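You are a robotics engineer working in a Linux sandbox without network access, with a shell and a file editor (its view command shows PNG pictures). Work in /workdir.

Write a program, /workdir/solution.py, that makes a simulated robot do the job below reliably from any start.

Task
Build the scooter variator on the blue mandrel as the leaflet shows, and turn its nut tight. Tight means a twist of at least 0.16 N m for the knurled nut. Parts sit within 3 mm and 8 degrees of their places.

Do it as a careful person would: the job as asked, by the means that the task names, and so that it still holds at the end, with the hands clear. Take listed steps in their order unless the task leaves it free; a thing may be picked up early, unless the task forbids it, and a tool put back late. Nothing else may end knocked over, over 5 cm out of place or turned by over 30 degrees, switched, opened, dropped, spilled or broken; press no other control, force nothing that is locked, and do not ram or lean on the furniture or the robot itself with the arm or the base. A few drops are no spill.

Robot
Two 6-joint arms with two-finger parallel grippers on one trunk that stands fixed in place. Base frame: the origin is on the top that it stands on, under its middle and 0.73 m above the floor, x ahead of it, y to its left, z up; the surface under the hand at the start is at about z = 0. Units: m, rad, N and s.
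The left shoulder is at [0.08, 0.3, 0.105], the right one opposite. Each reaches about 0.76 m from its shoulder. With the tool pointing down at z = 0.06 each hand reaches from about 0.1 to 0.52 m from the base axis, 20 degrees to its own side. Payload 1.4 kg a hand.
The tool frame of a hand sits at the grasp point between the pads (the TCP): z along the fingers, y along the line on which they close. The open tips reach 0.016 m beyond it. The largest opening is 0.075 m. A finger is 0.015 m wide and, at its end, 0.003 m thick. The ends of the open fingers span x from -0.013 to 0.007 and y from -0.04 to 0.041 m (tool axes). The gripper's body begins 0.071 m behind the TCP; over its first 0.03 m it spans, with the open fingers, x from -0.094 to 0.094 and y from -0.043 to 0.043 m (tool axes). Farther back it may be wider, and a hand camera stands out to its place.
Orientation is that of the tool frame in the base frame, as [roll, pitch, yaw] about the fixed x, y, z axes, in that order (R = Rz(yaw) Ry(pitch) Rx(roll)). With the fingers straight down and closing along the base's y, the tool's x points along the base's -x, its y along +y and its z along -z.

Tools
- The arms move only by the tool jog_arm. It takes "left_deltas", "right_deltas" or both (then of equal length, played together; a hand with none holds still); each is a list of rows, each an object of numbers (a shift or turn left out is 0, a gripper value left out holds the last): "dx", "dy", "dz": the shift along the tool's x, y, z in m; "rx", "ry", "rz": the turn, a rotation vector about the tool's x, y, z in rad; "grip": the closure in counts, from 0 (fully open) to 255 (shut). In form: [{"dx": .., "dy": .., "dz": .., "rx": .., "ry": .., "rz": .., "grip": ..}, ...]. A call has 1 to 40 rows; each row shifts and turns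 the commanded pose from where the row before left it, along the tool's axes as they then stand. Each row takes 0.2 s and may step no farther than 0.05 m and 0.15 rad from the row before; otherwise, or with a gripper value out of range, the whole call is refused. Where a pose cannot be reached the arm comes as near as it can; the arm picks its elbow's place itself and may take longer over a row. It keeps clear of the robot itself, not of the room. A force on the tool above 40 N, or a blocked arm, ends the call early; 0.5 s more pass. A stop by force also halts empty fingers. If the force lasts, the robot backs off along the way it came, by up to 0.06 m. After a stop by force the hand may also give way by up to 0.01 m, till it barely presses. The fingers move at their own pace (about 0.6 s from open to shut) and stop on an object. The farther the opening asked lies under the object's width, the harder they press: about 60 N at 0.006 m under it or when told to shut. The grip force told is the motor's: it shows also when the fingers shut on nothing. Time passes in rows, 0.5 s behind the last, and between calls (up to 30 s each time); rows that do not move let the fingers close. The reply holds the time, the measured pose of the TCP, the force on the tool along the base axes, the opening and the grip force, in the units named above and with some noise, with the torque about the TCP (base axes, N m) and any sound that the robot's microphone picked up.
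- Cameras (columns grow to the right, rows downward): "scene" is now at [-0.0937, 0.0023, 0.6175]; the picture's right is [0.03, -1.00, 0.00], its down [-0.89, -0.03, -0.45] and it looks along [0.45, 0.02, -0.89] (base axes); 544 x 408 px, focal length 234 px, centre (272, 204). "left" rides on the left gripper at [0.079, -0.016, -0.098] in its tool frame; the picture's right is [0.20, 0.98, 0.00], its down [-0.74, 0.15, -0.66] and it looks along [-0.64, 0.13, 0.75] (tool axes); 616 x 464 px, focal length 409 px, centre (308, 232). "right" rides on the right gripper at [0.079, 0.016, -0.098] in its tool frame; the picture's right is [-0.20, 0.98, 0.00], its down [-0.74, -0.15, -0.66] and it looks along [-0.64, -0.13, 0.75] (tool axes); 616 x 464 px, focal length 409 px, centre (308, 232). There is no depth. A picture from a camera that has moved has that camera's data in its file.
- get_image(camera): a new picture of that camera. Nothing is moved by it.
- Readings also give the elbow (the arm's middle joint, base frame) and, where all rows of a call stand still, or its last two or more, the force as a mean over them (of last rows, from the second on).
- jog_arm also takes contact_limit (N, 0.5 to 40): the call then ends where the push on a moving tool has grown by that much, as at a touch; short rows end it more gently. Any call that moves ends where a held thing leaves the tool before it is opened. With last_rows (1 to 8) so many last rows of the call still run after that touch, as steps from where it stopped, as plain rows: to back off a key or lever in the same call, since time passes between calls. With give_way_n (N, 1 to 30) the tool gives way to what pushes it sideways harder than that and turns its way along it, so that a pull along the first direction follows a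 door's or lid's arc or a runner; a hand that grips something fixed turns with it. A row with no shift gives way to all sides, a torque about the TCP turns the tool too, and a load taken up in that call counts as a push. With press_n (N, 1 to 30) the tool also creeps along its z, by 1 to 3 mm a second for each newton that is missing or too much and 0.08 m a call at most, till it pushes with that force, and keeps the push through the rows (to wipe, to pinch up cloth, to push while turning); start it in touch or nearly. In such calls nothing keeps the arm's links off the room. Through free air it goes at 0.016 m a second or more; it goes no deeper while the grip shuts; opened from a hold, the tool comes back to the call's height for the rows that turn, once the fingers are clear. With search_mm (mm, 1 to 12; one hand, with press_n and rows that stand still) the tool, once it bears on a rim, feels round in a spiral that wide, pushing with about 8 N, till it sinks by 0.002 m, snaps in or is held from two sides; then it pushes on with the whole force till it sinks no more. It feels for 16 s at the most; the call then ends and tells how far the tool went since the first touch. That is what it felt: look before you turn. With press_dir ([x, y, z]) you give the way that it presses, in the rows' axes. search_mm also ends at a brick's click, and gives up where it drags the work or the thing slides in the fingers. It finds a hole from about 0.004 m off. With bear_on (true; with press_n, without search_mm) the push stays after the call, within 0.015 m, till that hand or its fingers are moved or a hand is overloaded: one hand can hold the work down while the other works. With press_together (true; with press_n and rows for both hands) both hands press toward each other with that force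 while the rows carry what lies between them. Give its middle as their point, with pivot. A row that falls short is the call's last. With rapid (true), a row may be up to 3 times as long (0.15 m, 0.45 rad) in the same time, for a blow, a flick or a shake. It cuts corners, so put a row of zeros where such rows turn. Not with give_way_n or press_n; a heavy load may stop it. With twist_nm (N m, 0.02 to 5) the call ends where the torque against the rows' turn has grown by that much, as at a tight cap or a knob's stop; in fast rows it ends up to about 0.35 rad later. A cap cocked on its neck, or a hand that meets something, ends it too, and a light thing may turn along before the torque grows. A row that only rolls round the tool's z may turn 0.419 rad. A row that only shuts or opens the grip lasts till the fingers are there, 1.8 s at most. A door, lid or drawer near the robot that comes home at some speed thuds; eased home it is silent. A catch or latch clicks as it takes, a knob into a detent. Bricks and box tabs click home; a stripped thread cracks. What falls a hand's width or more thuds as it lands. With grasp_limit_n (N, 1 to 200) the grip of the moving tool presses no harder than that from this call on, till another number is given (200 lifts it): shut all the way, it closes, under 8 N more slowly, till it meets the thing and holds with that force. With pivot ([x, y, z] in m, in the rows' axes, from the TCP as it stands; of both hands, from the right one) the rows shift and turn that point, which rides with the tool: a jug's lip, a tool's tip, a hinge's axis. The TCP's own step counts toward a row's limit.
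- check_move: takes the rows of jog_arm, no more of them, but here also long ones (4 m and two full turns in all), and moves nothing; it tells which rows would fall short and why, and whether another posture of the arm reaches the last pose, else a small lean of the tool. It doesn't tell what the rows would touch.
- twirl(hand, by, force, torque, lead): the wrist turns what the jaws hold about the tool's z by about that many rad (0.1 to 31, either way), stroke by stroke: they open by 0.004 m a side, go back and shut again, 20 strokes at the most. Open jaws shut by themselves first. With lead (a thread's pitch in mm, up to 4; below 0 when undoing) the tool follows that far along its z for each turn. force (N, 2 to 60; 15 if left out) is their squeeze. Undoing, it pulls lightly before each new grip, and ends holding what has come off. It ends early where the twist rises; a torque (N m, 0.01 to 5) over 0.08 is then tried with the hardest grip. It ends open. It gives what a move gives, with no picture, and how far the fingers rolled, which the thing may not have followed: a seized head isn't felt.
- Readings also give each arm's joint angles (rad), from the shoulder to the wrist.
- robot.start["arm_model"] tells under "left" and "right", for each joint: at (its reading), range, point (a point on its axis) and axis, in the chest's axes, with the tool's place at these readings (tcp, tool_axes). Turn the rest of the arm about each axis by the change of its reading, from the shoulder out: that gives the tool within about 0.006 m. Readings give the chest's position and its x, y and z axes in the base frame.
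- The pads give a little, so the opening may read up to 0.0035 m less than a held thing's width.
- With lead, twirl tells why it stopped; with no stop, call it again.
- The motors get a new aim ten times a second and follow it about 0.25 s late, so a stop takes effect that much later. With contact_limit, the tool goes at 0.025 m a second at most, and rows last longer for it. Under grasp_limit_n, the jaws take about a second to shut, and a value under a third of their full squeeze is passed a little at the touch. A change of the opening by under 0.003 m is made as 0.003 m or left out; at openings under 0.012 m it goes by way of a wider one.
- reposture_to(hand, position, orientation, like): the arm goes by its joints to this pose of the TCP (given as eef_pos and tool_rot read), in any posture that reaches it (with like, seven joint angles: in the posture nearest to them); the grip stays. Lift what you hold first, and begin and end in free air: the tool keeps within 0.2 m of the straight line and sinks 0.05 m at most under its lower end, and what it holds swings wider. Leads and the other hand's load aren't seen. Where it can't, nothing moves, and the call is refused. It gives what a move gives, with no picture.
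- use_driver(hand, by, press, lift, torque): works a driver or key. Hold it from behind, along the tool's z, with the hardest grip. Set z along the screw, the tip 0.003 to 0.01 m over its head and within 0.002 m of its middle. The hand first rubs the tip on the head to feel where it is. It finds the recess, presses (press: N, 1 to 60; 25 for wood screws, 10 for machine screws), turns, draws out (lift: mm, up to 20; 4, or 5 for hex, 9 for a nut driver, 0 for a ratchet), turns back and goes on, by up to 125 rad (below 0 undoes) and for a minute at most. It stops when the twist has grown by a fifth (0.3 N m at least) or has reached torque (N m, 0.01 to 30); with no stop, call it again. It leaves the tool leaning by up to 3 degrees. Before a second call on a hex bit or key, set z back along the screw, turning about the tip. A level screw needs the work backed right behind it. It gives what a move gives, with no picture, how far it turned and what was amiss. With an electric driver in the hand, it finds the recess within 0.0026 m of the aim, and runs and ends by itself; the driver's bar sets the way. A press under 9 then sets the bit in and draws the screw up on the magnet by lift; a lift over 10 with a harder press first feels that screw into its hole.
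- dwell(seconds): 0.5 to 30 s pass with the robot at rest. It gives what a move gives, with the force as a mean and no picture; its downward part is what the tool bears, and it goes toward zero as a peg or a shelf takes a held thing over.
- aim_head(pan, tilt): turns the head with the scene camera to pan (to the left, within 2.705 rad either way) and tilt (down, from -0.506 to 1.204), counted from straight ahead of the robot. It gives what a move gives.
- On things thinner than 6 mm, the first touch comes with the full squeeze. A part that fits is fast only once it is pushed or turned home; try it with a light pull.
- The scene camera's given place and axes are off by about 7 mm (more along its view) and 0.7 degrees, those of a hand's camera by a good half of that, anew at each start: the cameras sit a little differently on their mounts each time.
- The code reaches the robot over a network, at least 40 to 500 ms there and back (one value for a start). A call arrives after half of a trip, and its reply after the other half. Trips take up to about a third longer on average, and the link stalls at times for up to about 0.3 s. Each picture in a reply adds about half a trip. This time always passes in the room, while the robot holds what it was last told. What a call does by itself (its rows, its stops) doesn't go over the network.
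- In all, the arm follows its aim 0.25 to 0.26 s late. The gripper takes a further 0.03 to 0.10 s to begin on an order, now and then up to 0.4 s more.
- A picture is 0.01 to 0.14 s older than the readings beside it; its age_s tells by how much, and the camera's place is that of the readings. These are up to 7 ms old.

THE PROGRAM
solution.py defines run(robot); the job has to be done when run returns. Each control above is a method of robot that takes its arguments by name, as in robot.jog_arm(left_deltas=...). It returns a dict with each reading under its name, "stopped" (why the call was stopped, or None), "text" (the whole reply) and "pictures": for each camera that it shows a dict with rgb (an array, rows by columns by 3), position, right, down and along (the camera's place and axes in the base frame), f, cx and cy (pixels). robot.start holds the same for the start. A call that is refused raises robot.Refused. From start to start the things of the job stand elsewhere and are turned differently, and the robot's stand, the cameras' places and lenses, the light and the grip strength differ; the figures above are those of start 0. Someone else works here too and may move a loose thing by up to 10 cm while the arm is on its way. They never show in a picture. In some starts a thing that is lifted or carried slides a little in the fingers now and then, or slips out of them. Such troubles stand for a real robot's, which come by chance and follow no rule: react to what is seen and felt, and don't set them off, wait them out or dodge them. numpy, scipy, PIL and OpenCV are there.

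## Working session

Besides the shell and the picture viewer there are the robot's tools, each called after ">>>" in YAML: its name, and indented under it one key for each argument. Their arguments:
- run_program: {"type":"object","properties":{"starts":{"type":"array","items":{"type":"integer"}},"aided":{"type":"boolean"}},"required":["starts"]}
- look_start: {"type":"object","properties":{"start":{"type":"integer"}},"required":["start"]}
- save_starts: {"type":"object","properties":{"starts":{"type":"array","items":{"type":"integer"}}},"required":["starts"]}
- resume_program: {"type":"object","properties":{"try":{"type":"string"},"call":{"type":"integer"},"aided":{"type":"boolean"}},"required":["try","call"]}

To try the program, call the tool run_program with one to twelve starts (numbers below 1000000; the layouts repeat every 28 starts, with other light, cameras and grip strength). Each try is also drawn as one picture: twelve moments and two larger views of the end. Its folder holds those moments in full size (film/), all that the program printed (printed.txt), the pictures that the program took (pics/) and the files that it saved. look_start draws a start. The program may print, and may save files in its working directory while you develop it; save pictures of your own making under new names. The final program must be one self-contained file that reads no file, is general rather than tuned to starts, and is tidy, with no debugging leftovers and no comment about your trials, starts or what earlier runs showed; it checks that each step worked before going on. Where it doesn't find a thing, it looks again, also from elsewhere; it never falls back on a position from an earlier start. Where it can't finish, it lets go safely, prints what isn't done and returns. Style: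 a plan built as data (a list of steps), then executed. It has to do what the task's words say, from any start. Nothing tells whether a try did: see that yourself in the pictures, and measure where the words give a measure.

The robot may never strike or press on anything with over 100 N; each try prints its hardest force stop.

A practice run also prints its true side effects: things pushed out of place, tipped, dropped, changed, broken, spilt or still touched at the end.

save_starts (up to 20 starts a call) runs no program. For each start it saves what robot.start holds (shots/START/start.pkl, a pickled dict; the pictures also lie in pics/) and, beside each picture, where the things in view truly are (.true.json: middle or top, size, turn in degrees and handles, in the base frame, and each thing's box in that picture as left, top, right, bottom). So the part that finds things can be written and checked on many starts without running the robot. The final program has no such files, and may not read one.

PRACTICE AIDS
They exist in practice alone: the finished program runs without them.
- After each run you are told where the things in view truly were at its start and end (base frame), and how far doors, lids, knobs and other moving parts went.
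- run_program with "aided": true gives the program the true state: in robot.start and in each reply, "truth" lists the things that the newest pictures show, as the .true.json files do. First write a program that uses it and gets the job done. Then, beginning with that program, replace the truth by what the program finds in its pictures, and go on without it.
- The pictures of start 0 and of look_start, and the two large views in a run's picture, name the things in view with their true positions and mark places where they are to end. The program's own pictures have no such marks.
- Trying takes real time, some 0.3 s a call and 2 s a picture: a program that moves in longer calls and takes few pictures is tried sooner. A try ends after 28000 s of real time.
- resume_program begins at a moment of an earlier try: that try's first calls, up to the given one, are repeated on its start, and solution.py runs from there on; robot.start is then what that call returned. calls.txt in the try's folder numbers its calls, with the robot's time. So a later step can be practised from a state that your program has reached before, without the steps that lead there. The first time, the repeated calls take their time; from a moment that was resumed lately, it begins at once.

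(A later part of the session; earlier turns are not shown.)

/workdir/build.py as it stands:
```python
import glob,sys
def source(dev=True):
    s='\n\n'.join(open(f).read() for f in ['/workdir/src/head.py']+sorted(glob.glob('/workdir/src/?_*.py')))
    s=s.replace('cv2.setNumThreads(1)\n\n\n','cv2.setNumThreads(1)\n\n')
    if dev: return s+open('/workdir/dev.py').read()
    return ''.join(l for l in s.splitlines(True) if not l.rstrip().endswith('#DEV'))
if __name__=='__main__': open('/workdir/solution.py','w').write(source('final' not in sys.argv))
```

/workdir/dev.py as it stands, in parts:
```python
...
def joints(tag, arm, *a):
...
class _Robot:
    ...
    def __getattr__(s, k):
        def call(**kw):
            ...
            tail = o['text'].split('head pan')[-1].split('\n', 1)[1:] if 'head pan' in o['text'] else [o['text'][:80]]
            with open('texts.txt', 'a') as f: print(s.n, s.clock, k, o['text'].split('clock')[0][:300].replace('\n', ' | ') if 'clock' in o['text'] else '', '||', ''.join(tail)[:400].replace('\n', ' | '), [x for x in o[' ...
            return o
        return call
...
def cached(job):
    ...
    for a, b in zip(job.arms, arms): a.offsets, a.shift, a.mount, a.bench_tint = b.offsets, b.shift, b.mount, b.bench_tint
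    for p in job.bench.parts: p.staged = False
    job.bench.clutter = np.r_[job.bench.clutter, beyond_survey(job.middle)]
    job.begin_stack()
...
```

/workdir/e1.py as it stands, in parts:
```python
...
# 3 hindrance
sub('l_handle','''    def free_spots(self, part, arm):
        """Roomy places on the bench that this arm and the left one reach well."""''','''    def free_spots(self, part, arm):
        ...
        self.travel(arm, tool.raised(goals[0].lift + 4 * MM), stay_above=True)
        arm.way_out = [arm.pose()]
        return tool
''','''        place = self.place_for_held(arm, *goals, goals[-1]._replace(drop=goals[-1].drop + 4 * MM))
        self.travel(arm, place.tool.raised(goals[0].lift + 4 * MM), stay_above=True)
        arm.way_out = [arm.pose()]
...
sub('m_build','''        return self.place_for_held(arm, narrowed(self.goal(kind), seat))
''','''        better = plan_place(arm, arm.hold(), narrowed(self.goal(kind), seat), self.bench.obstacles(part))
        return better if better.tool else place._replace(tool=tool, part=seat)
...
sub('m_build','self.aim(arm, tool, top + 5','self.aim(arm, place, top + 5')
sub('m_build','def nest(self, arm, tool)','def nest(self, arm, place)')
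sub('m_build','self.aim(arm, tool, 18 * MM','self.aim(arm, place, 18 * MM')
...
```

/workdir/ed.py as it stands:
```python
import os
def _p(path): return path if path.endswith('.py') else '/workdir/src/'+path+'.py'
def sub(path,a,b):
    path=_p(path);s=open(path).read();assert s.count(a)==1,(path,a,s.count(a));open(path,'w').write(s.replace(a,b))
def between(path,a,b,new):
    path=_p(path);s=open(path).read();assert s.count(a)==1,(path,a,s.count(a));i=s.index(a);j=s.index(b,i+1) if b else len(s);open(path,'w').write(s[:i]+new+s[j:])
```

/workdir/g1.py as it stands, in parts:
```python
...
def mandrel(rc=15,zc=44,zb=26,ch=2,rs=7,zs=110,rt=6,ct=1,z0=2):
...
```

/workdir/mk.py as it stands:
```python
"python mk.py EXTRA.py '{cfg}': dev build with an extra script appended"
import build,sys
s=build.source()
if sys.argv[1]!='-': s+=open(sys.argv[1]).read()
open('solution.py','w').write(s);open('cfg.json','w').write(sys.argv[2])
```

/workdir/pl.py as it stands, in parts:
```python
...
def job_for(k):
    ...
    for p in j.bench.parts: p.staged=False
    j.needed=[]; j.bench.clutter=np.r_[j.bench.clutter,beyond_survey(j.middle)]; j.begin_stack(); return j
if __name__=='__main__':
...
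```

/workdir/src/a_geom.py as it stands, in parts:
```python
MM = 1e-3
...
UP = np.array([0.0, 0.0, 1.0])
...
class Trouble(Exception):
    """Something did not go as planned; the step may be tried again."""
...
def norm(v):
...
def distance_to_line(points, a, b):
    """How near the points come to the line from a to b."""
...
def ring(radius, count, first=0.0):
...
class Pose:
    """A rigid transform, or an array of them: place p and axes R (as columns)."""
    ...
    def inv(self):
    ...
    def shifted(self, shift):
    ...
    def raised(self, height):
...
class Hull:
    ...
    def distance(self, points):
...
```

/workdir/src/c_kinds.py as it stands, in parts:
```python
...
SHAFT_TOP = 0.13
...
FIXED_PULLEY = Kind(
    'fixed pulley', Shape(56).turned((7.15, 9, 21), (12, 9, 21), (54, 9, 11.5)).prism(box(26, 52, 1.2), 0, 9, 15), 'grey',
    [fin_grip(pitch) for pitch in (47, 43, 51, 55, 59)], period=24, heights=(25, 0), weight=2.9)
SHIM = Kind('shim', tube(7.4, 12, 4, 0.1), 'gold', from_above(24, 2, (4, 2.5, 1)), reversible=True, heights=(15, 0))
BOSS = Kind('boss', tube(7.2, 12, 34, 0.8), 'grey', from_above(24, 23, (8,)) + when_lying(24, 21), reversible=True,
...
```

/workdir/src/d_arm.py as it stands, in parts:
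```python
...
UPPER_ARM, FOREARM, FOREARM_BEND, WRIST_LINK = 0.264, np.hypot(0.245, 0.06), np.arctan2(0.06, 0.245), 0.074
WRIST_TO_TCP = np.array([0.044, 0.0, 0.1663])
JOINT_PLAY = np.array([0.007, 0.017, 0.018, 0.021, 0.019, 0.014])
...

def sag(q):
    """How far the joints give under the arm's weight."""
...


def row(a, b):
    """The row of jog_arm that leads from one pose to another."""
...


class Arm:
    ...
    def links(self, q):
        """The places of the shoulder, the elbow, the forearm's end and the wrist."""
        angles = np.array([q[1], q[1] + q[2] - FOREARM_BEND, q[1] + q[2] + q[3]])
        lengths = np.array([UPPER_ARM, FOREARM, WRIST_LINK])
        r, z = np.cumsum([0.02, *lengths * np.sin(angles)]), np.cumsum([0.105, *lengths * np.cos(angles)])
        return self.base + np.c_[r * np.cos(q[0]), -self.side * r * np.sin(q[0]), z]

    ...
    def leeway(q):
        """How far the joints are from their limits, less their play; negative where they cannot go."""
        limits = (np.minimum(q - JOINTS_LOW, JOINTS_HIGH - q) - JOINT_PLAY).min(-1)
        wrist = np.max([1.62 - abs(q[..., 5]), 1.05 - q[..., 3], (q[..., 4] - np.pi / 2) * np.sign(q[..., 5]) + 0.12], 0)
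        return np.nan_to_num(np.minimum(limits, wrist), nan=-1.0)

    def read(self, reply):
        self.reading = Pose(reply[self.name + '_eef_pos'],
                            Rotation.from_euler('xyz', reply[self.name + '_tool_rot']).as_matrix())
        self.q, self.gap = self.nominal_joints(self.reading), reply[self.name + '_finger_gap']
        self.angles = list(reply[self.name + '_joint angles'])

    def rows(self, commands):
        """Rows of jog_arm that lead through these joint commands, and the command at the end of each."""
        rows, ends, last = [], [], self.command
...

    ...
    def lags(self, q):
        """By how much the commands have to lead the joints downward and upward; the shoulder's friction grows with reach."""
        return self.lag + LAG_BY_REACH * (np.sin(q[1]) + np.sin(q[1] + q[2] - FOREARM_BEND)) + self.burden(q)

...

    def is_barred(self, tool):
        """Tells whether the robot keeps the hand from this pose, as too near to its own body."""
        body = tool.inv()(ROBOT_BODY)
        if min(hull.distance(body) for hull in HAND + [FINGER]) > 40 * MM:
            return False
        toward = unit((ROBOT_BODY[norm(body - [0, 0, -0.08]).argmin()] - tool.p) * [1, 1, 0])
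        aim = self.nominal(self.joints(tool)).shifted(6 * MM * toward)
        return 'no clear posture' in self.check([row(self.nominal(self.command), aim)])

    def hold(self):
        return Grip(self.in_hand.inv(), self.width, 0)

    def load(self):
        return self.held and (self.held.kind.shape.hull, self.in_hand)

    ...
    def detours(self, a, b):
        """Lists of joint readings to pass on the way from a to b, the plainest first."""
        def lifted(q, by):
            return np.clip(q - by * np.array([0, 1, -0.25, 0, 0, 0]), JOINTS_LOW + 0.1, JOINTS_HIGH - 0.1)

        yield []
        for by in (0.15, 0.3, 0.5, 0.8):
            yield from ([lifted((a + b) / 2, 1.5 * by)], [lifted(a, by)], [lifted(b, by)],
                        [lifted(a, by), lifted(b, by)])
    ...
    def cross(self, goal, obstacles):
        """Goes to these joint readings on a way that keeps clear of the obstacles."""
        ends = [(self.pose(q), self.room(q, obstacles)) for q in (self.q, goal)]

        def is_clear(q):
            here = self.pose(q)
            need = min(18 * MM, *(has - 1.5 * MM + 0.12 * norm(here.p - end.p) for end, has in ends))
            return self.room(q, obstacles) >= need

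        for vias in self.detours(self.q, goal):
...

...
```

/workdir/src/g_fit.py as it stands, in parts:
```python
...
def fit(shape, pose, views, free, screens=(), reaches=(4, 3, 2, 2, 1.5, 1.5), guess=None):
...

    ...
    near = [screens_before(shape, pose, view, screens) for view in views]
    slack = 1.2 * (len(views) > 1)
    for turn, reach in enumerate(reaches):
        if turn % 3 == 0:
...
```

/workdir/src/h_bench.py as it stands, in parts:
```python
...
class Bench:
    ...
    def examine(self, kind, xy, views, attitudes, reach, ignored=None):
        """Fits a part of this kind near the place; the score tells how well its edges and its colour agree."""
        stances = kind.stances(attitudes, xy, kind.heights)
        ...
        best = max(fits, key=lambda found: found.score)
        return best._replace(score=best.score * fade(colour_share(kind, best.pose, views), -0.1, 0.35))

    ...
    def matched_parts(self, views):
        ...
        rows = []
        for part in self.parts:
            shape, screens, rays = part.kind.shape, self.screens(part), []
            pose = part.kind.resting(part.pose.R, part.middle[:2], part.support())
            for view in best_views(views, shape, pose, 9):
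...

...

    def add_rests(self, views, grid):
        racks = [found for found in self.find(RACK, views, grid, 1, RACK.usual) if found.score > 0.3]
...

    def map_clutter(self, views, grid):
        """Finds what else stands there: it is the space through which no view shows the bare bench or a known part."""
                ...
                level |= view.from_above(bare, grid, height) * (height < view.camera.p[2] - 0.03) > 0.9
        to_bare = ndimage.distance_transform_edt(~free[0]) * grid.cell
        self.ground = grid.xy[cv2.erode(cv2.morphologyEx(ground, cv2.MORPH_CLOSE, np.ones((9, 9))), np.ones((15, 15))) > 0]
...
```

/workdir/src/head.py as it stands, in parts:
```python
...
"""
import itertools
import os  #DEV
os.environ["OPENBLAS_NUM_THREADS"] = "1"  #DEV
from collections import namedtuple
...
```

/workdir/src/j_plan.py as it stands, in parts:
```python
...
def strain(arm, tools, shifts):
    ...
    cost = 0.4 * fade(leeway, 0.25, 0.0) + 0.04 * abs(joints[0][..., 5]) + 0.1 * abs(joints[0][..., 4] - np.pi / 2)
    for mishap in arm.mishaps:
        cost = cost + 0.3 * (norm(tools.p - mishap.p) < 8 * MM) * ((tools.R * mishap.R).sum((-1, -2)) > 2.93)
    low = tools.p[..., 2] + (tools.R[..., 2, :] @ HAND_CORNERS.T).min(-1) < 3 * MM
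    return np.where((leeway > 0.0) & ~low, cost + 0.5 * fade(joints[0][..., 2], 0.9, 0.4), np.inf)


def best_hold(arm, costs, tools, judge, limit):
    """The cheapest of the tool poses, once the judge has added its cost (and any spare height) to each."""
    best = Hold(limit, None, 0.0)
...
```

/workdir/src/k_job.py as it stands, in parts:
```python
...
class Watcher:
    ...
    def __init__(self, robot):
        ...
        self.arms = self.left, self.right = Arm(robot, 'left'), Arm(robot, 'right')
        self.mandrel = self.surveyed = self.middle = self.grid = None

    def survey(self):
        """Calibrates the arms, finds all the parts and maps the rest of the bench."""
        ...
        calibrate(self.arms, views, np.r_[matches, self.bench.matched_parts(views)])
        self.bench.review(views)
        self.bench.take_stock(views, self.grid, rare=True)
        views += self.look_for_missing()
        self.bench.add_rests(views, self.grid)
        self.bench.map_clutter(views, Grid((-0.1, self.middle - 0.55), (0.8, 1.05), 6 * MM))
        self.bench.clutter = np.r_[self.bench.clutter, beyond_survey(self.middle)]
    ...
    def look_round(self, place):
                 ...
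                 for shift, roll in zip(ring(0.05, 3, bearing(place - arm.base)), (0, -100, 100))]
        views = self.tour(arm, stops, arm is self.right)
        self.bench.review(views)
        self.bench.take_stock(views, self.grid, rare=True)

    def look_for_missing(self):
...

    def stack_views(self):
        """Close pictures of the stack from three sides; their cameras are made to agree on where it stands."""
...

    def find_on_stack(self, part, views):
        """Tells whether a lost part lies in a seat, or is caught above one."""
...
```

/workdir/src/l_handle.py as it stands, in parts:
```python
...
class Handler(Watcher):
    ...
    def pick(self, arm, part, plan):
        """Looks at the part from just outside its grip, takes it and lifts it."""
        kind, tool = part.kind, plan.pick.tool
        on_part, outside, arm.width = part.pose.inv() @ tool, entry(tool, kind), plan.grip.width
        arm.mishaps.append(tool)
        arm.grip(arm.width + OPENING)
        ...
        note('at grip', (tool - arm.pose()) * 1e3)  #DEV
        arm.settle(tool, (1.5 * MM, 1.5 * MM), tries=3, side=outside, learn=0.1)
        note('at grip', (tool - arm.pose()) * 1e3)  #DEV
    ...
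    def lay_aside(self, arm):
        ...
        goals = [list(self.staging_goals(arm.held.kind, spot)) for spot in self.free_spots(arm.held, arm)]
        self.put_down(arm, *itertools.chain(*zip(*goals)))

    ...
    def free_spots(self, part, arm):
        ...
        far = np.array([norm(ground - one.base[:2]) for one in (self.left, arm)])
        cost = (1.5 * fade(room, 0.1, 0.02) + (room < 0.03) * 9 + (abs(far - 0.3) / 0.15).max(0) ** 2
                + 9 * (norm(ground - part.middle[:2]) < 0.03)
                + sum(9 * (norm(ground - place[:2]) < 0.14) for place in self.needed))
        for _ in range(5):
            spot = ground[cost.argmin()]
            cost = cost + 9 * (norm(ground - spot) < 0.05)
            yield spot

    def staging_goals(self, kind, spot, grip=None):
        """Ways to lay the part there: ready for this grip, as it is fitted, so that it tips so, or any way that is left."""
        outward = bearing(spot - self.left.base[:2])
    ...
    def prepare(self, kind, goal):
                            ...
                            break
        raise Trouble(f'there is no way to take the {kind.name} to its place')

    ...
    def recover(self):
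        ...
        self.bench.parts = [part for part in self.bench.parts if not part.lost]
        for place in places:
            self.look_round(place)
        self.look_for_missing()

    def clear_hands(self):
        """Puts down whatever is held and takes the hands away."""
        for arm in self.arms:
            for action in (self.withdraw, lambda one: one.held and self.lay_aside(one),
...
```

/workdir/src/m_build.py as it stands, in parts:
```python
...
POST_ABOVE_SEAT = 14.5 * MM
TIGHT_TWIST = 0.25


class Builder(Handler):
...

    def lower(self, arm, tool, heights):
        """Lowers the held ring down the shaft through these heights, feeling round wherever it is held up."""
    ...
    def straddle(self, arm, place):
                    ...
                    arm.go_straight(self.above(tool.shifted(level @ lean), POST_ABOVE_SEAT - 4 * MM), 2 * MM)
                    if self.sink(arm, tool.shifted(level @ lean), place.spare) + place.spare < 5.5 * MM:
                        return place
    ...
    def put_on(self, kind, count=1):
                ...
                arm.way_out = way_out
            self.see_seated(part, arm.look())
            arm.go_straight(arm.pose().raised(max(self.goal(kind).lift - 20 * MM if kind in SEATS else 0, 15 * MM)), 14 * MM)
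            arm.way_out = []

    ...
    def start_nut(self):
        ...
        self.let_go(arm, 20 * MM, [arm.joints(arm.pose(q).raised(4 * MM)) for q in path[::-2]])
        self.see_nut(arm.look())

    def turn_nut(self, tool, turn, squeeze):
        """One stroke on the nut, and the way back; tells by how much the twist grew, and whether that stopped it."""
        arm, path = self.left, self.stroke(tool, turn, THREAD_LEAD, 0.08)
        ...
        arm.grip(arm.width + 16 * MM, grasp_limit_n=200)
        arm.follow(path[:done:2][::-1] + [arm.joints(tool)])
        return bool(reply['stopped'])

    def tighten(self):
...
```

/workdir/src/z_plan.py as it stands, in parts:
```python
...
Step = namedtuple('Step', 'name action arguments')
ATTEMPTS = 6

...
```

View /workdir/v/m.png

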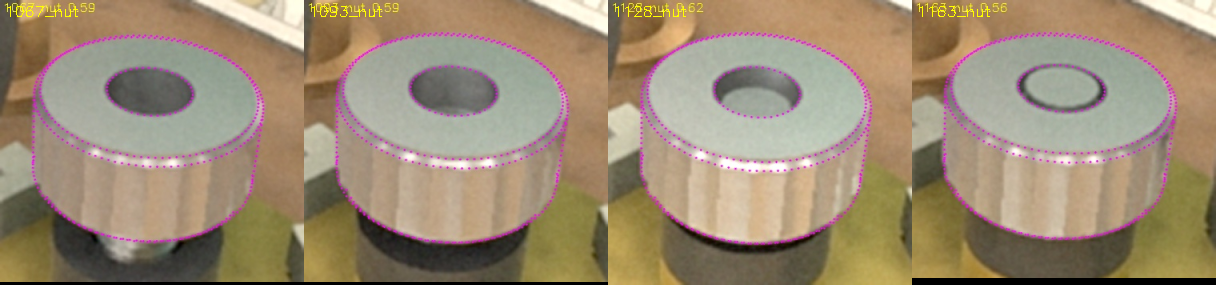

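```bash
cd /workdir && cat > e2.py <<'E'
from ed import *
# arm
between('d_arm','        limits = (np.minimum','    def read(','''        limits = (np.minimum(q - JOINTS_LOW, JOINTS_HIGH - q) - JOINT_PLAY).min(-1)
        camera = np.max([1.62 - abs(q[..., 5]), 1.05 - q[..., 3], (q[..., 4] - np.pi / 2) * np.sign(q[..., 5]) + 0.12], 0)
        wrist_out = 0.02 + np.sin(link_angles(q)) @ LINKS
        return np.nan_to_num(np.min([limits, camera, 5 * (wrist_out - 0.05)], 0), nan=-1.0)

''')
sub('d_arm','''"""How far the joints are from their limits, less their play; negative where they cannot go."""''',
 '''"""How far the joints are from where they cannot go.

        That is past their limits, with the camera against the forearm, or with the wrist over the shoulder.
        """''')
between('d_arm','def sag(q):','def row(','''def link_angles(q):
    """How far the upper arm, the forearm and the wrist's link lean from plumb."""
    return np.cumsum(q[..., 1:4], -1) - [0, FOREARM_BEND, 0]


def sag(q):
    """How far the joints give under the arm's weight."""
    return np.sin(link_angles(q)) @ SAG


''')
sub('d_arm','WRIST_TO_TCP = ','LINKS = np.array([UPPER_ARM, FOREARM, WRIST_LINK])\nWRIST_TO_TCP = ')
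between('d_arm','        angles = np.array([q[1]','        return self.base +','''        angles = link_angles(q)
        r, z = np.cumsum([0.02, *LINKS * np.sin(angles)]), np.cumsum([0.105, *LINKS * np.cos(angles)])
''')
sub('d_arm','(np.sin(q[1]) + np.sin(q[1] + q[2] - FOREARM_BEND))','np.sin(link_angles(q)[:2]).sum()')
between('d_arm','    def read(','    def rows(','''    def read(self, reply):
        """Takes over the readings; the tool's pose tells the joints more finely than their own angles do."""
        self.gap, self.angles = reply[self.name + '_finger_gap'], list(reply[self.name + '_joint angles'])
        axes = Rotation.from_euler('xyz', reply[self.name + '_tool_rot']).as_matrix()
        fine, coarse = self.nominal_joints(Pose(reply[self.name + '_eef_pos'], axes)), np.delete(self.angles, 2)
        self.q = fine if abs(fine - coarse).max() < 0.03 else coarse

''')
between('d_arm','    def is_barred(','    def hold(','''    def is_barred(self, tool):
        """Tells whether the robot keeps the hand from this pose or its surroundings, as too near to its own body."""
        q = self.joints(tool)
        body, links = tool.inv()(ROBOT_BODY), self.links(q)[1:]
        room = min([hull.distance(body) for hull in HAND + [FINGER]]
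                   + [distance_to_line(ROBOT_BODY, a, b) - 0.04 for a, b in zip(links, links[1:])])
        if room > 60 * MM and q[2] < 2.3:
            return False
        way = [*np.linspace(self.command, lifted(q, 0.5), 6), lifted(q, 0.25)]
        poses = [*map(self.nominal, way)] + [self.nominal(q).shifted([*xy, -3 * MM]) for xy in ring(8 * MM, 6)]
        short = re.search(r'short: row ([\\d, ]+)', self.check([row(a, b) for a, b in zip(poses, poses[1:])]))
        return bool(short) and int(short[1].split(',')[-1]) >= len(way)

''')
sub('d_arm','''        def lifted(q, by):
            return np.clip(q - by * np.array([0, 1, -0.25, 0, 0, 0]), JOINTS_LOW + 0.1, JOINTS_HIGH - 0.1)

''','')
sub('d_arm','def row(a, b):','''def lifted(q, by):
    """Joint readings with the shoulder raised by this angle."""
    return np.clip(q - by * np.array([0, 1, -0.25, 0, 0, 0]), JOINTS_LOW + 0.1, JOINTS_HIGH - 0.1)


def row(a, b):''')
sub('head','import itertools\n','import itertools\nimport re\n')
sub('d_arm','''            return self.room(q, obstacles) >= need
''','''            return self.leeway(q) >= leeway and self.room(q, obstacles) >= need
''')
sub('d_arm','''        ends = [(self.pose(q), self.room(q, obstacles)) for q in (self.q, goal)]
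''','''        ends = [(self.pose(q), self.room(q, obstacles)) for q in (self.q, goal)]
        leeway = min(0.0, self.leeway(self.q), self.leeway(goal)) - 0.02
''')
# plan
between('j_plan','    for mishap in arm.mishaps:','def best_hold','''    for mishap in arm.mishaps:
        cost = cost + 0.6 * (norm(tools.p - mishap.p) < 20 * MM) * fade((tools.R * mishap.R).sum((-1, -2)), 2.3, 3)
    low = tools.p[..., 2] + (tools.R[..., 2, :] @ HAND_CORNERS.T).min(-1) < 3 * MM
    elbow = np.min([q[..., 2] for q in joints], 0)
    return np.where((leeway > 0.0) & (elbow > 0.62) & ~low, cost + 0.5 * fade(elbow, 0.9, 0.4), np.inf)


''')
# pick
sub('l_handle','''        kind, tool = part.kind, plan.pick.tool
        on_part, outside, arm.width = part.pose.inv() @ tool, entry(tool, kind), plan.grip.width
''','''        kind, tool, on_part = part.kind, plan.pick.tool, plan.grip.tool
        part.pose, outside, arm.width = tool @ on_part.inv(), entry(tool, kind), plan.grip.width
''')
sub('l_handle','tries=3, side=outside, learn=0.1)','tries=5, side=outside, learn=0.1)')
between('l_handle','        for _ in range(5):\n            spot','    def staging_goals','''        for _ in range(5):
            if cost.min() < 9:
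                spot = ground[cost.argmin()]
                cost = cost + 9 * (norm(ground - spot) < 0.05)
                yield spot

''')
between('l_handle','        cost = (1.5 * fade(room','        for _ in range(5):\n            if cost','''        cost = (1.5 * fade(room, 0.1, 0.02) + 3 * fade(room, 0.03, 0.012) + 9 * (room < 0.012)
                + np.minimum((abs(far - 0.3) / 0.15).max(0) ** 2, 4) + 9 * (norm(ground - part.middle[:2]) < 0.03)
                + sum(9 * (norm(ground - place[:2]) < 0.14) for place in self.needed))
''')
sub('l_handle','''        self.put_down(arm, *itertools.chain(*zip(*goals)))''','''        if not goals:
            raise Trouble(f'there is no room for the {arm.held.kind.name}')
        self.put_down(arm, *itertools.chain(*zip(*goals)))''')
sub('l_handle',"raise Trouble(f'there is no way to take the {kind.name} to its place')","raise lost(parts[0], 'cannot be taken to its place')")
sub('l_handle','''        for place in places:
            self.look_round(place)
        self.look_for_missing()
''','''        try:
            for place in places:
                self.look_round(place)
            self.look_for_missing()
        finally:
            self.bench.parts += [part for part in gone if part.lost and part.kind in self.bench.missing()]
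''')
# bench
sub('h_bench','''        to_bare = ''','''        for part in self.parts:
            ground |= norm(grid.xy - part.middle[:2]) < (part.kind.shape.radius + 15 * MM) * (part.kind in KIT)
        to_bare = ''')
sub('h_bench','''        return best._replace(score=best.score * fade(colour_share(kind, best.pose, views), -0.1, 0.35))''',
'''        witnesses = best.count / max(1, *(len(visible_edges(kind.shape, best.pose, view, screens)[0]) for view in views))
        colour = colour_share(kind, best.pose, views)
        return best._replace(score=best.score * fade(colour, -0.1, 0.35) * fade(witnesses, 0.7, 1.4))''')
sub('h_bench','how well its edges and its colour agree','how well edges and colour agree, in several views')
between('h_bench','    def add_rests(','    def map_clutter','''    def add_rack(self, views, grid):
        racks = [found for found in self.find(RACK, views, grid, 1, RACK.usual) if found.score > 0.3]
        self.parts += [Part(RACK, found.pose) for found in racks[-1:]]

    def add_rests(self, views):
        """Puts a rest under each part that lies on one."""
        for kind, rest in ((FIXED_PULLEY, PULLEY_REST), (SHIM, SHIM_REST)):
            for part in self.all(kind, False):
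                stances = rest.stances(rest.usual, part.middle[:2], [0])
                known = any(norm(other.pose.p - stances[0].p) < 12 * MM for other in self.all(rest))
                if part.support() > 0 and not part.aloft and not known and (seen := best_views(views, rest.shape, stances[0], 4)):
                    found = locate(rest.shape, stances, seen, 0.6 * MM, freedom((0.3, 0.3, 0), (0, 0, 8)), self.screens())
                    self.parts = [other for other in self.parts if other.kind is not rest] + [Part(rest, found.pose)]

    def update(self, views, grid):
        self.review(views)
        self.take_stock(views, grid, rare=True)
        self.add_rests(views)

''')
sub('k_job','''        self.bench.review(views)
        self.bench.take_stock(views, self.grid, rare=True)
        views += self.look_for_missing()
        self.bench.add_rests(views, self.grid)
''','''        self.bench.update(views, self.grid)
        views += self.look_for_missing()
        self.bench.add_rack(views, self.grid)
''')
sub('k_job','''        views = self.tour(arm, stops, arm is self.right)
        self.bench.review(views)
        self.bench.take_stock(views, self.grid, rare=True)
''','''        self.bench.update(self.tour(arm, stops, arm is self.right), self.grid)
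''')
sub('k_job','''                self.bench.review(views)
                self.bench.take_stock(views, self.grid, rare=True)
''','''                self.bench.update(views, self.grid)
''')
between('k_job','    def stack_views(','    def find_on_stack','''    def sight_stack(self, stops, reaches):
        """Pictures from these stops in which the stack is found, each with the pose that it has there."""
        for view in self.tour(self.left, stops, False):
            try:
                self.see_stack(view, reaches=np.multiply(reaches, MM))
                yield view, self.mandrel.pose
            except Trouble as trouble:
                print(f'A view is left out: {trouble}.')

    def stack_views(self):
        """Finds the stack from high above, then gives close pictures from three sides that are made to agree on it."""
        arm = self.left
        list(self.sight_stack([steep_view(arm, self.mandrel.pose.p, 0, self.bench.obstacles())], (5, 15, 40, 110)))
        stops = [close_view(arm, self.mandrel.pose(0.09 * UP), tilts, side + self.chance.uniform(-25, 25), self.bench.obstacles())
                 for tilts, side in (((35, 45, 25), -70), ((10, 20, 30), 0), ((35, 45, 25), 70))]
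        sights = list(self.sight_stack(stops, (5, 15, 40)))
        for view, pose in sights:
            view.place(self.mandrel.pose @ pose.inv() @ view.tool)
        return [view for view, _ in sights]

''')
sub('k_job','''self.middle = self.grid = None
''','''self.middle = self.grid = None
        self.chance = np.random.default_rng(0)
''')
sub('g_fit','    slack = 1.2 * (len(views) > 1)\n','    slack = max(1.2, views[0].f * MM / norm(views[0].camera.p - pivot)) * (len(views) > 1)\n')
# build
between('m_build','    def lower(','    def nest(','''    def wiggle_down(self, arm, tool, height):
        """Lowers the held ring to a height, wiggling it for as long as that helps; tells by how much it is held up."""
        before, short = np.inf, self.sink(arm, tool, height)
        while HELD_UP < short < before - MM:
            press = self.above(tool, max(height - 2 * MM, height + short - 7 * MM))
            arm.follow([arm.joints(press.shifted([*xy, 0])) for xy in [*ring(4 * MM, 10), (0, 0)]])
            before, short = short, self.sink(arm, tool, height)
        return short

    def lower(self, arm, tool, heights):
        """Lowers the held ring down the shaft through these heights; where it sticks, it is set down anew, a little aside."""
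        for height in heights:
            asides, aim = list(ASIDES), tool
            while (short := self.wiggle_down(arm, aim, height)) > HELD_UP:
                if not asides:
                    raise Trouble(f'the {arm.held.kind.name} does not go down the shaft')
                aim = tool.shifted([*asides.pop(0), 0])
                arm.go_straight(self.above(aim, height + short + 9 * MM), 4 * MM)
                arm.settle(self.above(aim, height + short + 4 * MM), (0.7 * MM, 0.7 * MM), tries=3, learn=0)
            tool = aim.shifted((arm.pose().p - self.above(aim, height).p) * [0.5, 0.5, 0])

    def thread(self, arm, place):
        """Takes the held ring down the shaft to its seat."""
        top = RIMS.get(arm.held.kind, SHAFT_TOP) - SEATS[arm.held.kind]
        place = self.aim(arm, place, top + 5 * MM, (0.9 * MM, 0.8 * MM))
        self.lower(arm, place.tool, [*np.arange(top - 7 * MM, place.spare + 3 * MM, -10 * MM), place.spare])
        return place

''')
sub('m_build','TIGHT_TWIST = 0.25\n','''RIMS = {FIXED_PULLEY: SHAFT_TOP - 9 * MM, SLIDING_PULLEY: SEATS[BOSS] + BOSS.shape.height}
ASIDES = [(0, 0), *ring(1.3 * MM, 4), *ring(2.6 * MM, 6, 0.5)]
HELD_UP = 3.3 * MM
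TIGHT_TWIST = 0.25
''')
sub('m_build','''        better = plan_place''','''        else:
            if norm(error[:2]) > 3 * MM:
                raise Trouble(f'the {kind.name} does not come over its seat')
        better = plan_place''')
sub('m_build','+ place.spare < 5.5 * MM','+ place.spare / 2 < HELD_UP')
sub('m_build','''        arm.way_out = [arm.pose()]
        return place''','''        arm.way_out = [arm.pose()]
        return place''')
sub('m_build','''        self.travel(arm, place.tool.raised(goals[0].lift + 4 * MM), stay_above=True)''','''        arm.mishaps.append(place.tool)
        self.travel(arm, place.tool.raised(goals[0].lift + 4 * MM), stay_above=True)''')
sub('m_build','''            self.see_seated(part, arm.look())
''','''            self.see_seated(part, arm.look())
            arm.mishaps = []
''')
sub('m_build','''        self.see_nut(arm.look())

''','''        self.see_nut(arm.look())
        arm.mishaps = []

''')
sub('m_build','''        arm.follow(path[:done:2][::-1] + [arm.joints(tool)])
''','''        arm.follow(path[:done:2][::-1] + [arm.joints(tool)])
        arm.anchor()
''')
sub('z_plan','ATTEMPTS = 6','ATTEMPTS = 8')
sub('dev.py',"[x for x in o['text'].split('\\n') if 'sound' in x or 'heard' in x] or ''","[x[:600] for x in o['text'].split('\\n') if 'sound' in x or 'heard' in x or 'short' in x or 'of reach' in x] or ''")
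sub('dev.py',"    for p in job.bench.parts: p.staged = False\n","    for p in job.bench.parts: p.staged = False; job.bench.ground = np.r_[job.bench.ground, p.middle[None, :2]] if p.kind in KIT else job.bench.ground\n")
sub('pl.py',"j.needed=[];","j.needed=[]; j.bench.ground=np.r_[j.bench.ground,[p.middle[:2] for p in j.bench.parts if p.kind in KIT]];")
E
python e2.py && python mk.py - '{"views":1,"peek":1}' && python chk.py | grep -v "unused local\|CELL\|CORNERS"; grep -n "\.reading\|add_rests" src/* dev.py u15.py; cat u15.py
```

```text
unused globals ['_LOG', 'all_round', 'fin_grip', 'glob', 'io']
unused defs ['persistent_id', 'persistent_load', 'reducer_override']
long lines [426, 1340, 1361, 1717, 1845, 2029, 2043, 2048, 2120, 2201, 2458]
src/h_bench.py:154:    def add_rests(self, views):
src/h_bench.py:167:        self.add_rests(views)
"offline survey check"
exec(open('off.py').read())
for k in map(int,sys.argv[1:]):
    t=time.time()
    arms,views,middle=undump(f'runs/014_start{k}/survey.pkl'); b=Bench(); grid=Grid((-0.05, middle - 0.45), (0.72, 0.85), 2 * MM)
    m=matched_features(views); calibrate(arms,views,m); b.take_stock(views,grid); first=b.missing()
    calibrate(arms,views,np.r_[m,b.matched_parts(views)]); b.review(views); b.take_stock(views,grid,rare=True)
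    T=[x for x in truth(k) if x['name'] in KEY]; out=[]
    for p in b.parts:
        c=[x for x in T if p.kind.name.startswith(KEY[x['name']]) and not(KEY[x['name']]=='slide' and p.kind is SLIDING_PULLEY)]
        d=min([norm((p.middle-x['centre'])[:2]) for x in c],default=-1e-3)
        out.append(f'{p.kind.name[:5]} {d*1e3:.0f}')
    print(k,round(time.time()-t),'first missing',[x.name for x in first],'missing',[x.name for x in b.missing()],' '.join(out),flush=True)
```

```bash
cd /workdir && ls && wc -l src/* && cat u15.py && cat pl.py && cat mk.py && cat off.py
```

```text
a.txt
b.txt
ba.py
back0.npy
back13.npy
bak
base0.py
base1.py
build.py
cache
cache_old
cal0.py
calib_dev.py
cfg.json
chk.py
col.py
dev.py
e1.py
e2.py
e3.py
e4.py
e5.py
e6.py
e7.py
e8.py
e9.py
ed.py
explore6.py
fingers.pkl
fit1.py
g1.py
g2.py
g3.py
g4.py
g5.py
g6.py
geo.py
jl.py
k_job_old.py
kin.py
mk.py
mont.py
notes.txt
o1.txt
o2.txt
off.py
pics
pics.py
pl.py
prof.py
runs
s1.py
s2.py
s3.py
s4.py
s5.py
shots
sk.py
solution.py
src
start0
t1.py
t10.py
t11.py
t12.py
t13.py
t14.py
t15.py
t16.py
t17.py
t18.py
t19.py
t2.py
t20.py
t21.py
t22.py
t23.py
t24.py
t25.py
t26.py
t3.py
t30.py
t31.py
t4.py
t5.py
t6.py
t7.py
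t8.py
t9.py
tr.py
u1.py
u10.py
u11.py
u12.py
u13.py
u14.py
u15.py
u16.py
u17.py
u18.py
u19.py
u2.py
u20.py
u21.py
u22.py
u3.py
u4.py
u5.py
u6.py
u7.py
u8.py
u9.py
v
x0.pkl
x1.py
x2.py
x3.py
x4.py
z_survey.py
   146 src/a_geom.py
   151 src/b_shape.py
   149 src/c_kinds.py
   370 src/d_arm.py
   136 src/e_view.py
   112 src/f_calib.py
   102 src/g_fit.py
   193 src/h_bench.py
    20 src/head.py
    78 src/i_survey.py
   122 src/j_plan.py
   267 src/k_job.py
   244 src/l_handle.py
   292 src/m_build.py
    49 src/z_plan.py
  2431 total
"offline survey check"
exec(open('off.py').read())
for k in map(int,sys.argv[1:]):
    t=time.time()
    arms,views,middle=undump(f'runs/014_start{k}/survey.pkl'); b=Bench(); grid=Grid((-0.05, middle - 0.45), (0.72, 0.85), 2 * MM)
    m=matched_features(views); calibrate(arms,views,m); b.take_stock(views,grid); first=b.missing()
    calibrate(arms,views,np.r_[m,b.matched_parts(views)]); b.review(views); b.take_stock(views,grid,rare=True)
    T=[x for x in truth(k) if x['name'] in KEY]; out=[]
    for p in b.parts:
        c=[x for x in T if p.kind.name.startswith(KEY[x['name']]) and not(KEY[x['name']]=='slide' and p.kind is SLIDING_PULLEY)]
        d=min([norm((p.middle-x['centre'])[:2]) for x in c],default=-1e-3)
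        out.append(f'{p.kind.name[:5]} {d*1e3:.0f}')
    print(k,round(time.time()-t),'first missing',[x.name for x in first],'missing',[x.name for x in b.missing()],' '.join(out),flush=True)
"offline planning check: python pl.py K..."
exec(open('off.py').read())
def job_for(k):
    j=object.__new__(Builder); arms,j.bench,j.middle=undump(f'cache/{k}.pkl'); j.arms=j.left,j.right=arms
    for a in arms: a.mishaps=[];a.held=None;a.lag=USUAL_LAG
    for p in j.bench.parts: p.staged=False
    j.needed=[]; j.bench.ground=np.r_[j.bench.ground,[p.middle[:2] for p in j.bench.parts if p.kind in KIT]]; j.bench.clutter=np.r_[j.bench.clutter,beyond_survey(j.middle)]; j.begin_stack(); return j
if __name__=='__main__':
  for k in map(int,sys.argv[1:]):
    j=job_for(k); out=[]; t=time.time()
    for kind in [FIXED_PULLEY,SHIM,BOSS,SLIDING_PULLEY]+[ROLLER]*6+[RAMP_PLATE]+[SLIDE]*3+[SPACER,NUT]:
        tag=''
        if 1:
            def fake(part,choices,turn,along):
                global tag
                if not j.turning_hold(part,choices,turn).tool: tag+='t!'; return False
                for o in along: o.pose=j.turned(o.pose,turn)
                tag+='t'; return True
            j.turn=fake
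            if kind not in SEATS: j.bring_seat_in_reach(kind)
        def stage(part,grip=None):
            global tag
            f=part.kind is not FIXED_PULLEY and j.staging_plan(part,grip)
            if not f: tag+='x'; return False
            tag+='s'+f[0].name[0]+('' if part.kind is kind else '('+part.kind.name+')'); part.pose=part.kind.settled(f[1].place.part); part.staged=True; return True
        j.stage=stage
        if kind in (FIXED_PULLEY,SLIDING_PULLEY): j.make_room()
        try:
            part,plan=j.prepare(kind,j.goal(kind)); part.pose=plan.place.part; out.append(f'{kind.name[:5]} {tag}{plan.cost:.1f}'+(f'^{plan.place.spare*1e3:.0f}' if plan.place.spare else ''))
        except Trouble as e:
            part=j.bench.all(kind,False)[0]; part.pose=j.seats(kind)[0]; out.append(f'{kind.name[:5]} {tag} NONE')
        part.fitted=True
    print(k,round(time.time()-t),' | '.join(out),flush=True)
"python mk.py EXTRA.py '{cfg}': dev build with an extra script appended"
import build,sys
s=build.source()
if sys.argv[1]!='-': s+=open(sys.argv[1]).read()
open('solution.py','w').write(s);open('cfg.json','w').write(sys.argv[2])
import build,json,glob,time,sys
exec(build.source())
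from mont import mont
Arm.is_barred=lambda s,t:min(h.distance(t.inv()(ROBOT_BODY)) for h in HAND+[FINGER])<0.012
STARTS=[0,2,5,8,9,11,13,15,17,22,23,27]
def truth(k):
    out=[]
    for f in ('scene','left','right'):
        for t in json.load(open(f'shots/{k}/pics/000_{f}.true.json'))['things']:
            if not any(t['name']==o['name'] and t['centre']==o['centre'] for o in out): out.append(t)
    return out
def cal(k): return undump(f'runs/008_start{k}/cal.pkl')
KEY={'blue mandrel':'mandrel','finned fixed pulley':'fixed','brass shim':'shim','steel boss':'boss','sliding pulley':'sliding','orange roller':'roller','gold ramp plate':'ramp','white slide':'slide','dark spacer':'spacer','knurled nut':'nut'}
def true_pose(t):
    k=KEY[t['name']];c=np.array(t['centre']);y=t['yaw']*DEG;z=t['foot_top_z']
    if k=='roller' and z[1]-z[0]>.017: return Pose(c,rot_z(y)@rot_x(np.pi/2))@Pose([0,0,-.0075])
    return Pose([c[0],c[1],z[0]],rot_z(y+(30*DEG if k in('sliding','ramp') else 0)))
def over(view,items,zoom=300,pad=10,screens=()):
    uv=np.concatenate([view.project(p(s.hull.corners)) for s,p in items]);lo=np.clip(uv.min(0)-pad,0,view.size-10).astype(int);hi=np.clip(uv.max(0)+pad,lo+10,view.size).astype(int)
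    im=view.rgb[lo[1]:hi[1],lo[0]:hi[0],::-1];im=(255*(im/max(120,np.percentile(im,99.5))).clip(0,1)**.75).astype(np.uint8);z=zoom/max(im.shape[:2]);im=cv2.resize(im,None,fx=z,fy=z,interpolation=cv2.INTER_CUBIC)
    for s,p in items:
        pts,_=visible_edges(s,p,view,[(a,b) for a,b in list(items)+list(screens) if b is not p])
        for u in (view.project(p(pts))-lo+.5)*z-.5: cv2.circle(im,tuple(np.round(u*4).astype(int)),3,(255,0,255),-1,cv2.LINE_AA,2)
    return im
def tune(make,par,steps,cases,free,rounds=3,reaches=(2,1.5,1.5)):
    "cases: [pose, views, screens]"
    def score(par,keep=False):
        s=make(**par);tot=0;n=0
        for c in cases:
            f=fit(s,c[0],c[1],free,c[2],reaches);tot+=f.score*f.count;n+=f.count
            if keep: c[0]=f.pose
        return tot/n
    best=score(par,True)
    for r in range(rounds):
        for k,st in steps.items():
            for d in (st/2**r,-st/2**r):
                while True:
                    p2={**par,k:round(par[k]+d,2)};s=score(p2)
                    if s<=best: break
                    best,par=s,p2
        best=score(par,True);print(round(best,3),par)
    return par
KIND={'mandrel':MANDREL,'fixed':FIXED_PULLEY,'shim':SHIM,'boss':BOSS,'sliding':SLIDING_PULLEY,'roller':ROLLER,'ramp':RAMP_PLATE,'slide':SLIDE,'spacer':SPACER,'nut':NUT}
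SHAPES={k:v.shape for k,v in KIND.items()}
def cal2(k):
    arms,views=cal(k);m=truth(k)[0]['centre'];m=[t for t in truth(k) if 'mandrel' in t['name']][0]['centre']
    x,y=np.mgrid[.1:.42:.005,-.25:.25:.005].reshape(2,-1);G=np.c_[x,y+m[1],0*x]
    for who in (*arms,None):
        vs=[v for v in views if v.arm is who]
        if not vs: continue
        b=np.median(np.concatenate([v.tint_at(G) for v in vs]),0)
        for v in vs: v.bench_tint=b
    return arms,views,np.array(m)
```

```bash
cd /workdir && sed -i "s#undump(f'runs/014_start{k}/survey.pkl')#undump(sorted(glob.glob(f'runs/01[49]_start{k}/survey.pkl'))[-1])#" u15.py && (timeout 400 python u15.py 34 35 36 38 42 > o1.txt 2>&1 &) ; timeout 400 python pl.py 34 35 36 38 42 > o2.txt 2>&1; sleep 5; cat o1.txt o2.txt
```

```text
Traceback (most recent call last):
  File "/workdir/u15.py", line 8, in <module>
    T=[x for x in truth(k) if x['name'] in KEY]; out=[]
                  ~~~~~^^^
  File "<string>", line 9, in truth
FileNotFoundError: [Errno 2] No such file or directory: 'shots/34/pics/000_scene.true.json'
34 50 fixed 0.9 | shim 0.5 | boss 0.2 | slidi 0.2 | rolle 0.5 | rolle 0.6 | rolle 0.7^2 | rolle sl0.6^2 | rolle sr0.7 | rolle sr0.7 | ramp  0.5 | slide 0.6 | slide 0.9^2 | slide sr0.4 | space 0.5 | nut 0.5
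35 54 fixed 0.8 | shim 0.5^3 | boss 0.2 | slidi 0.2 | rolle 0.6 | rolle 0.7^2 | rolle sr0.6 | rolle sl0.6^2 | rolle sr0.8 | rolle sr0.8 | ramp  0.2 | slide 0.6^2 | slide 0.7 | slide 1.1^2 | space 0.4 | nut 0.5
36 41 fixed 0.9 | shim 0.5 | boss 0.2 | slidi 0.3 | rolle 0.6 | rolle 0.6 | rolle 0.6^2 | rolle 0.7^2 | rolle sr0.7 | rolle sr0.7 | ramp  0.2 | slide 0.4 | slide 1.1 | slide 0.8 | space 0.4 | nut sr0.3
38 33 fixed 0.7 | shim 0.5 | boss 0.2 | slidi 0.3 | rolle 0.6 | rolle 0.6 | rolle 0.6 | rolle 0.7 | rolle 0.6^2 | rolle 0.6^2 | ramp  0.3 | slide 0.4 | slide 0.3 | slide sr0.3 | space 0.6 | nut 0.4
42 31 fixed 0.7 | shim 0.5 | boss 0.2 | slidi 0.3 | rolle 0.5 | rolle 0.6 | rolle 0.6 | rolle 0.7^2 | rolle 0.6 | rolle sr0.6^2 | ramp  0.3 | slide 0.2 | slide 0.7 | slide 0.5 | space 0.3 | nut 0.8
```

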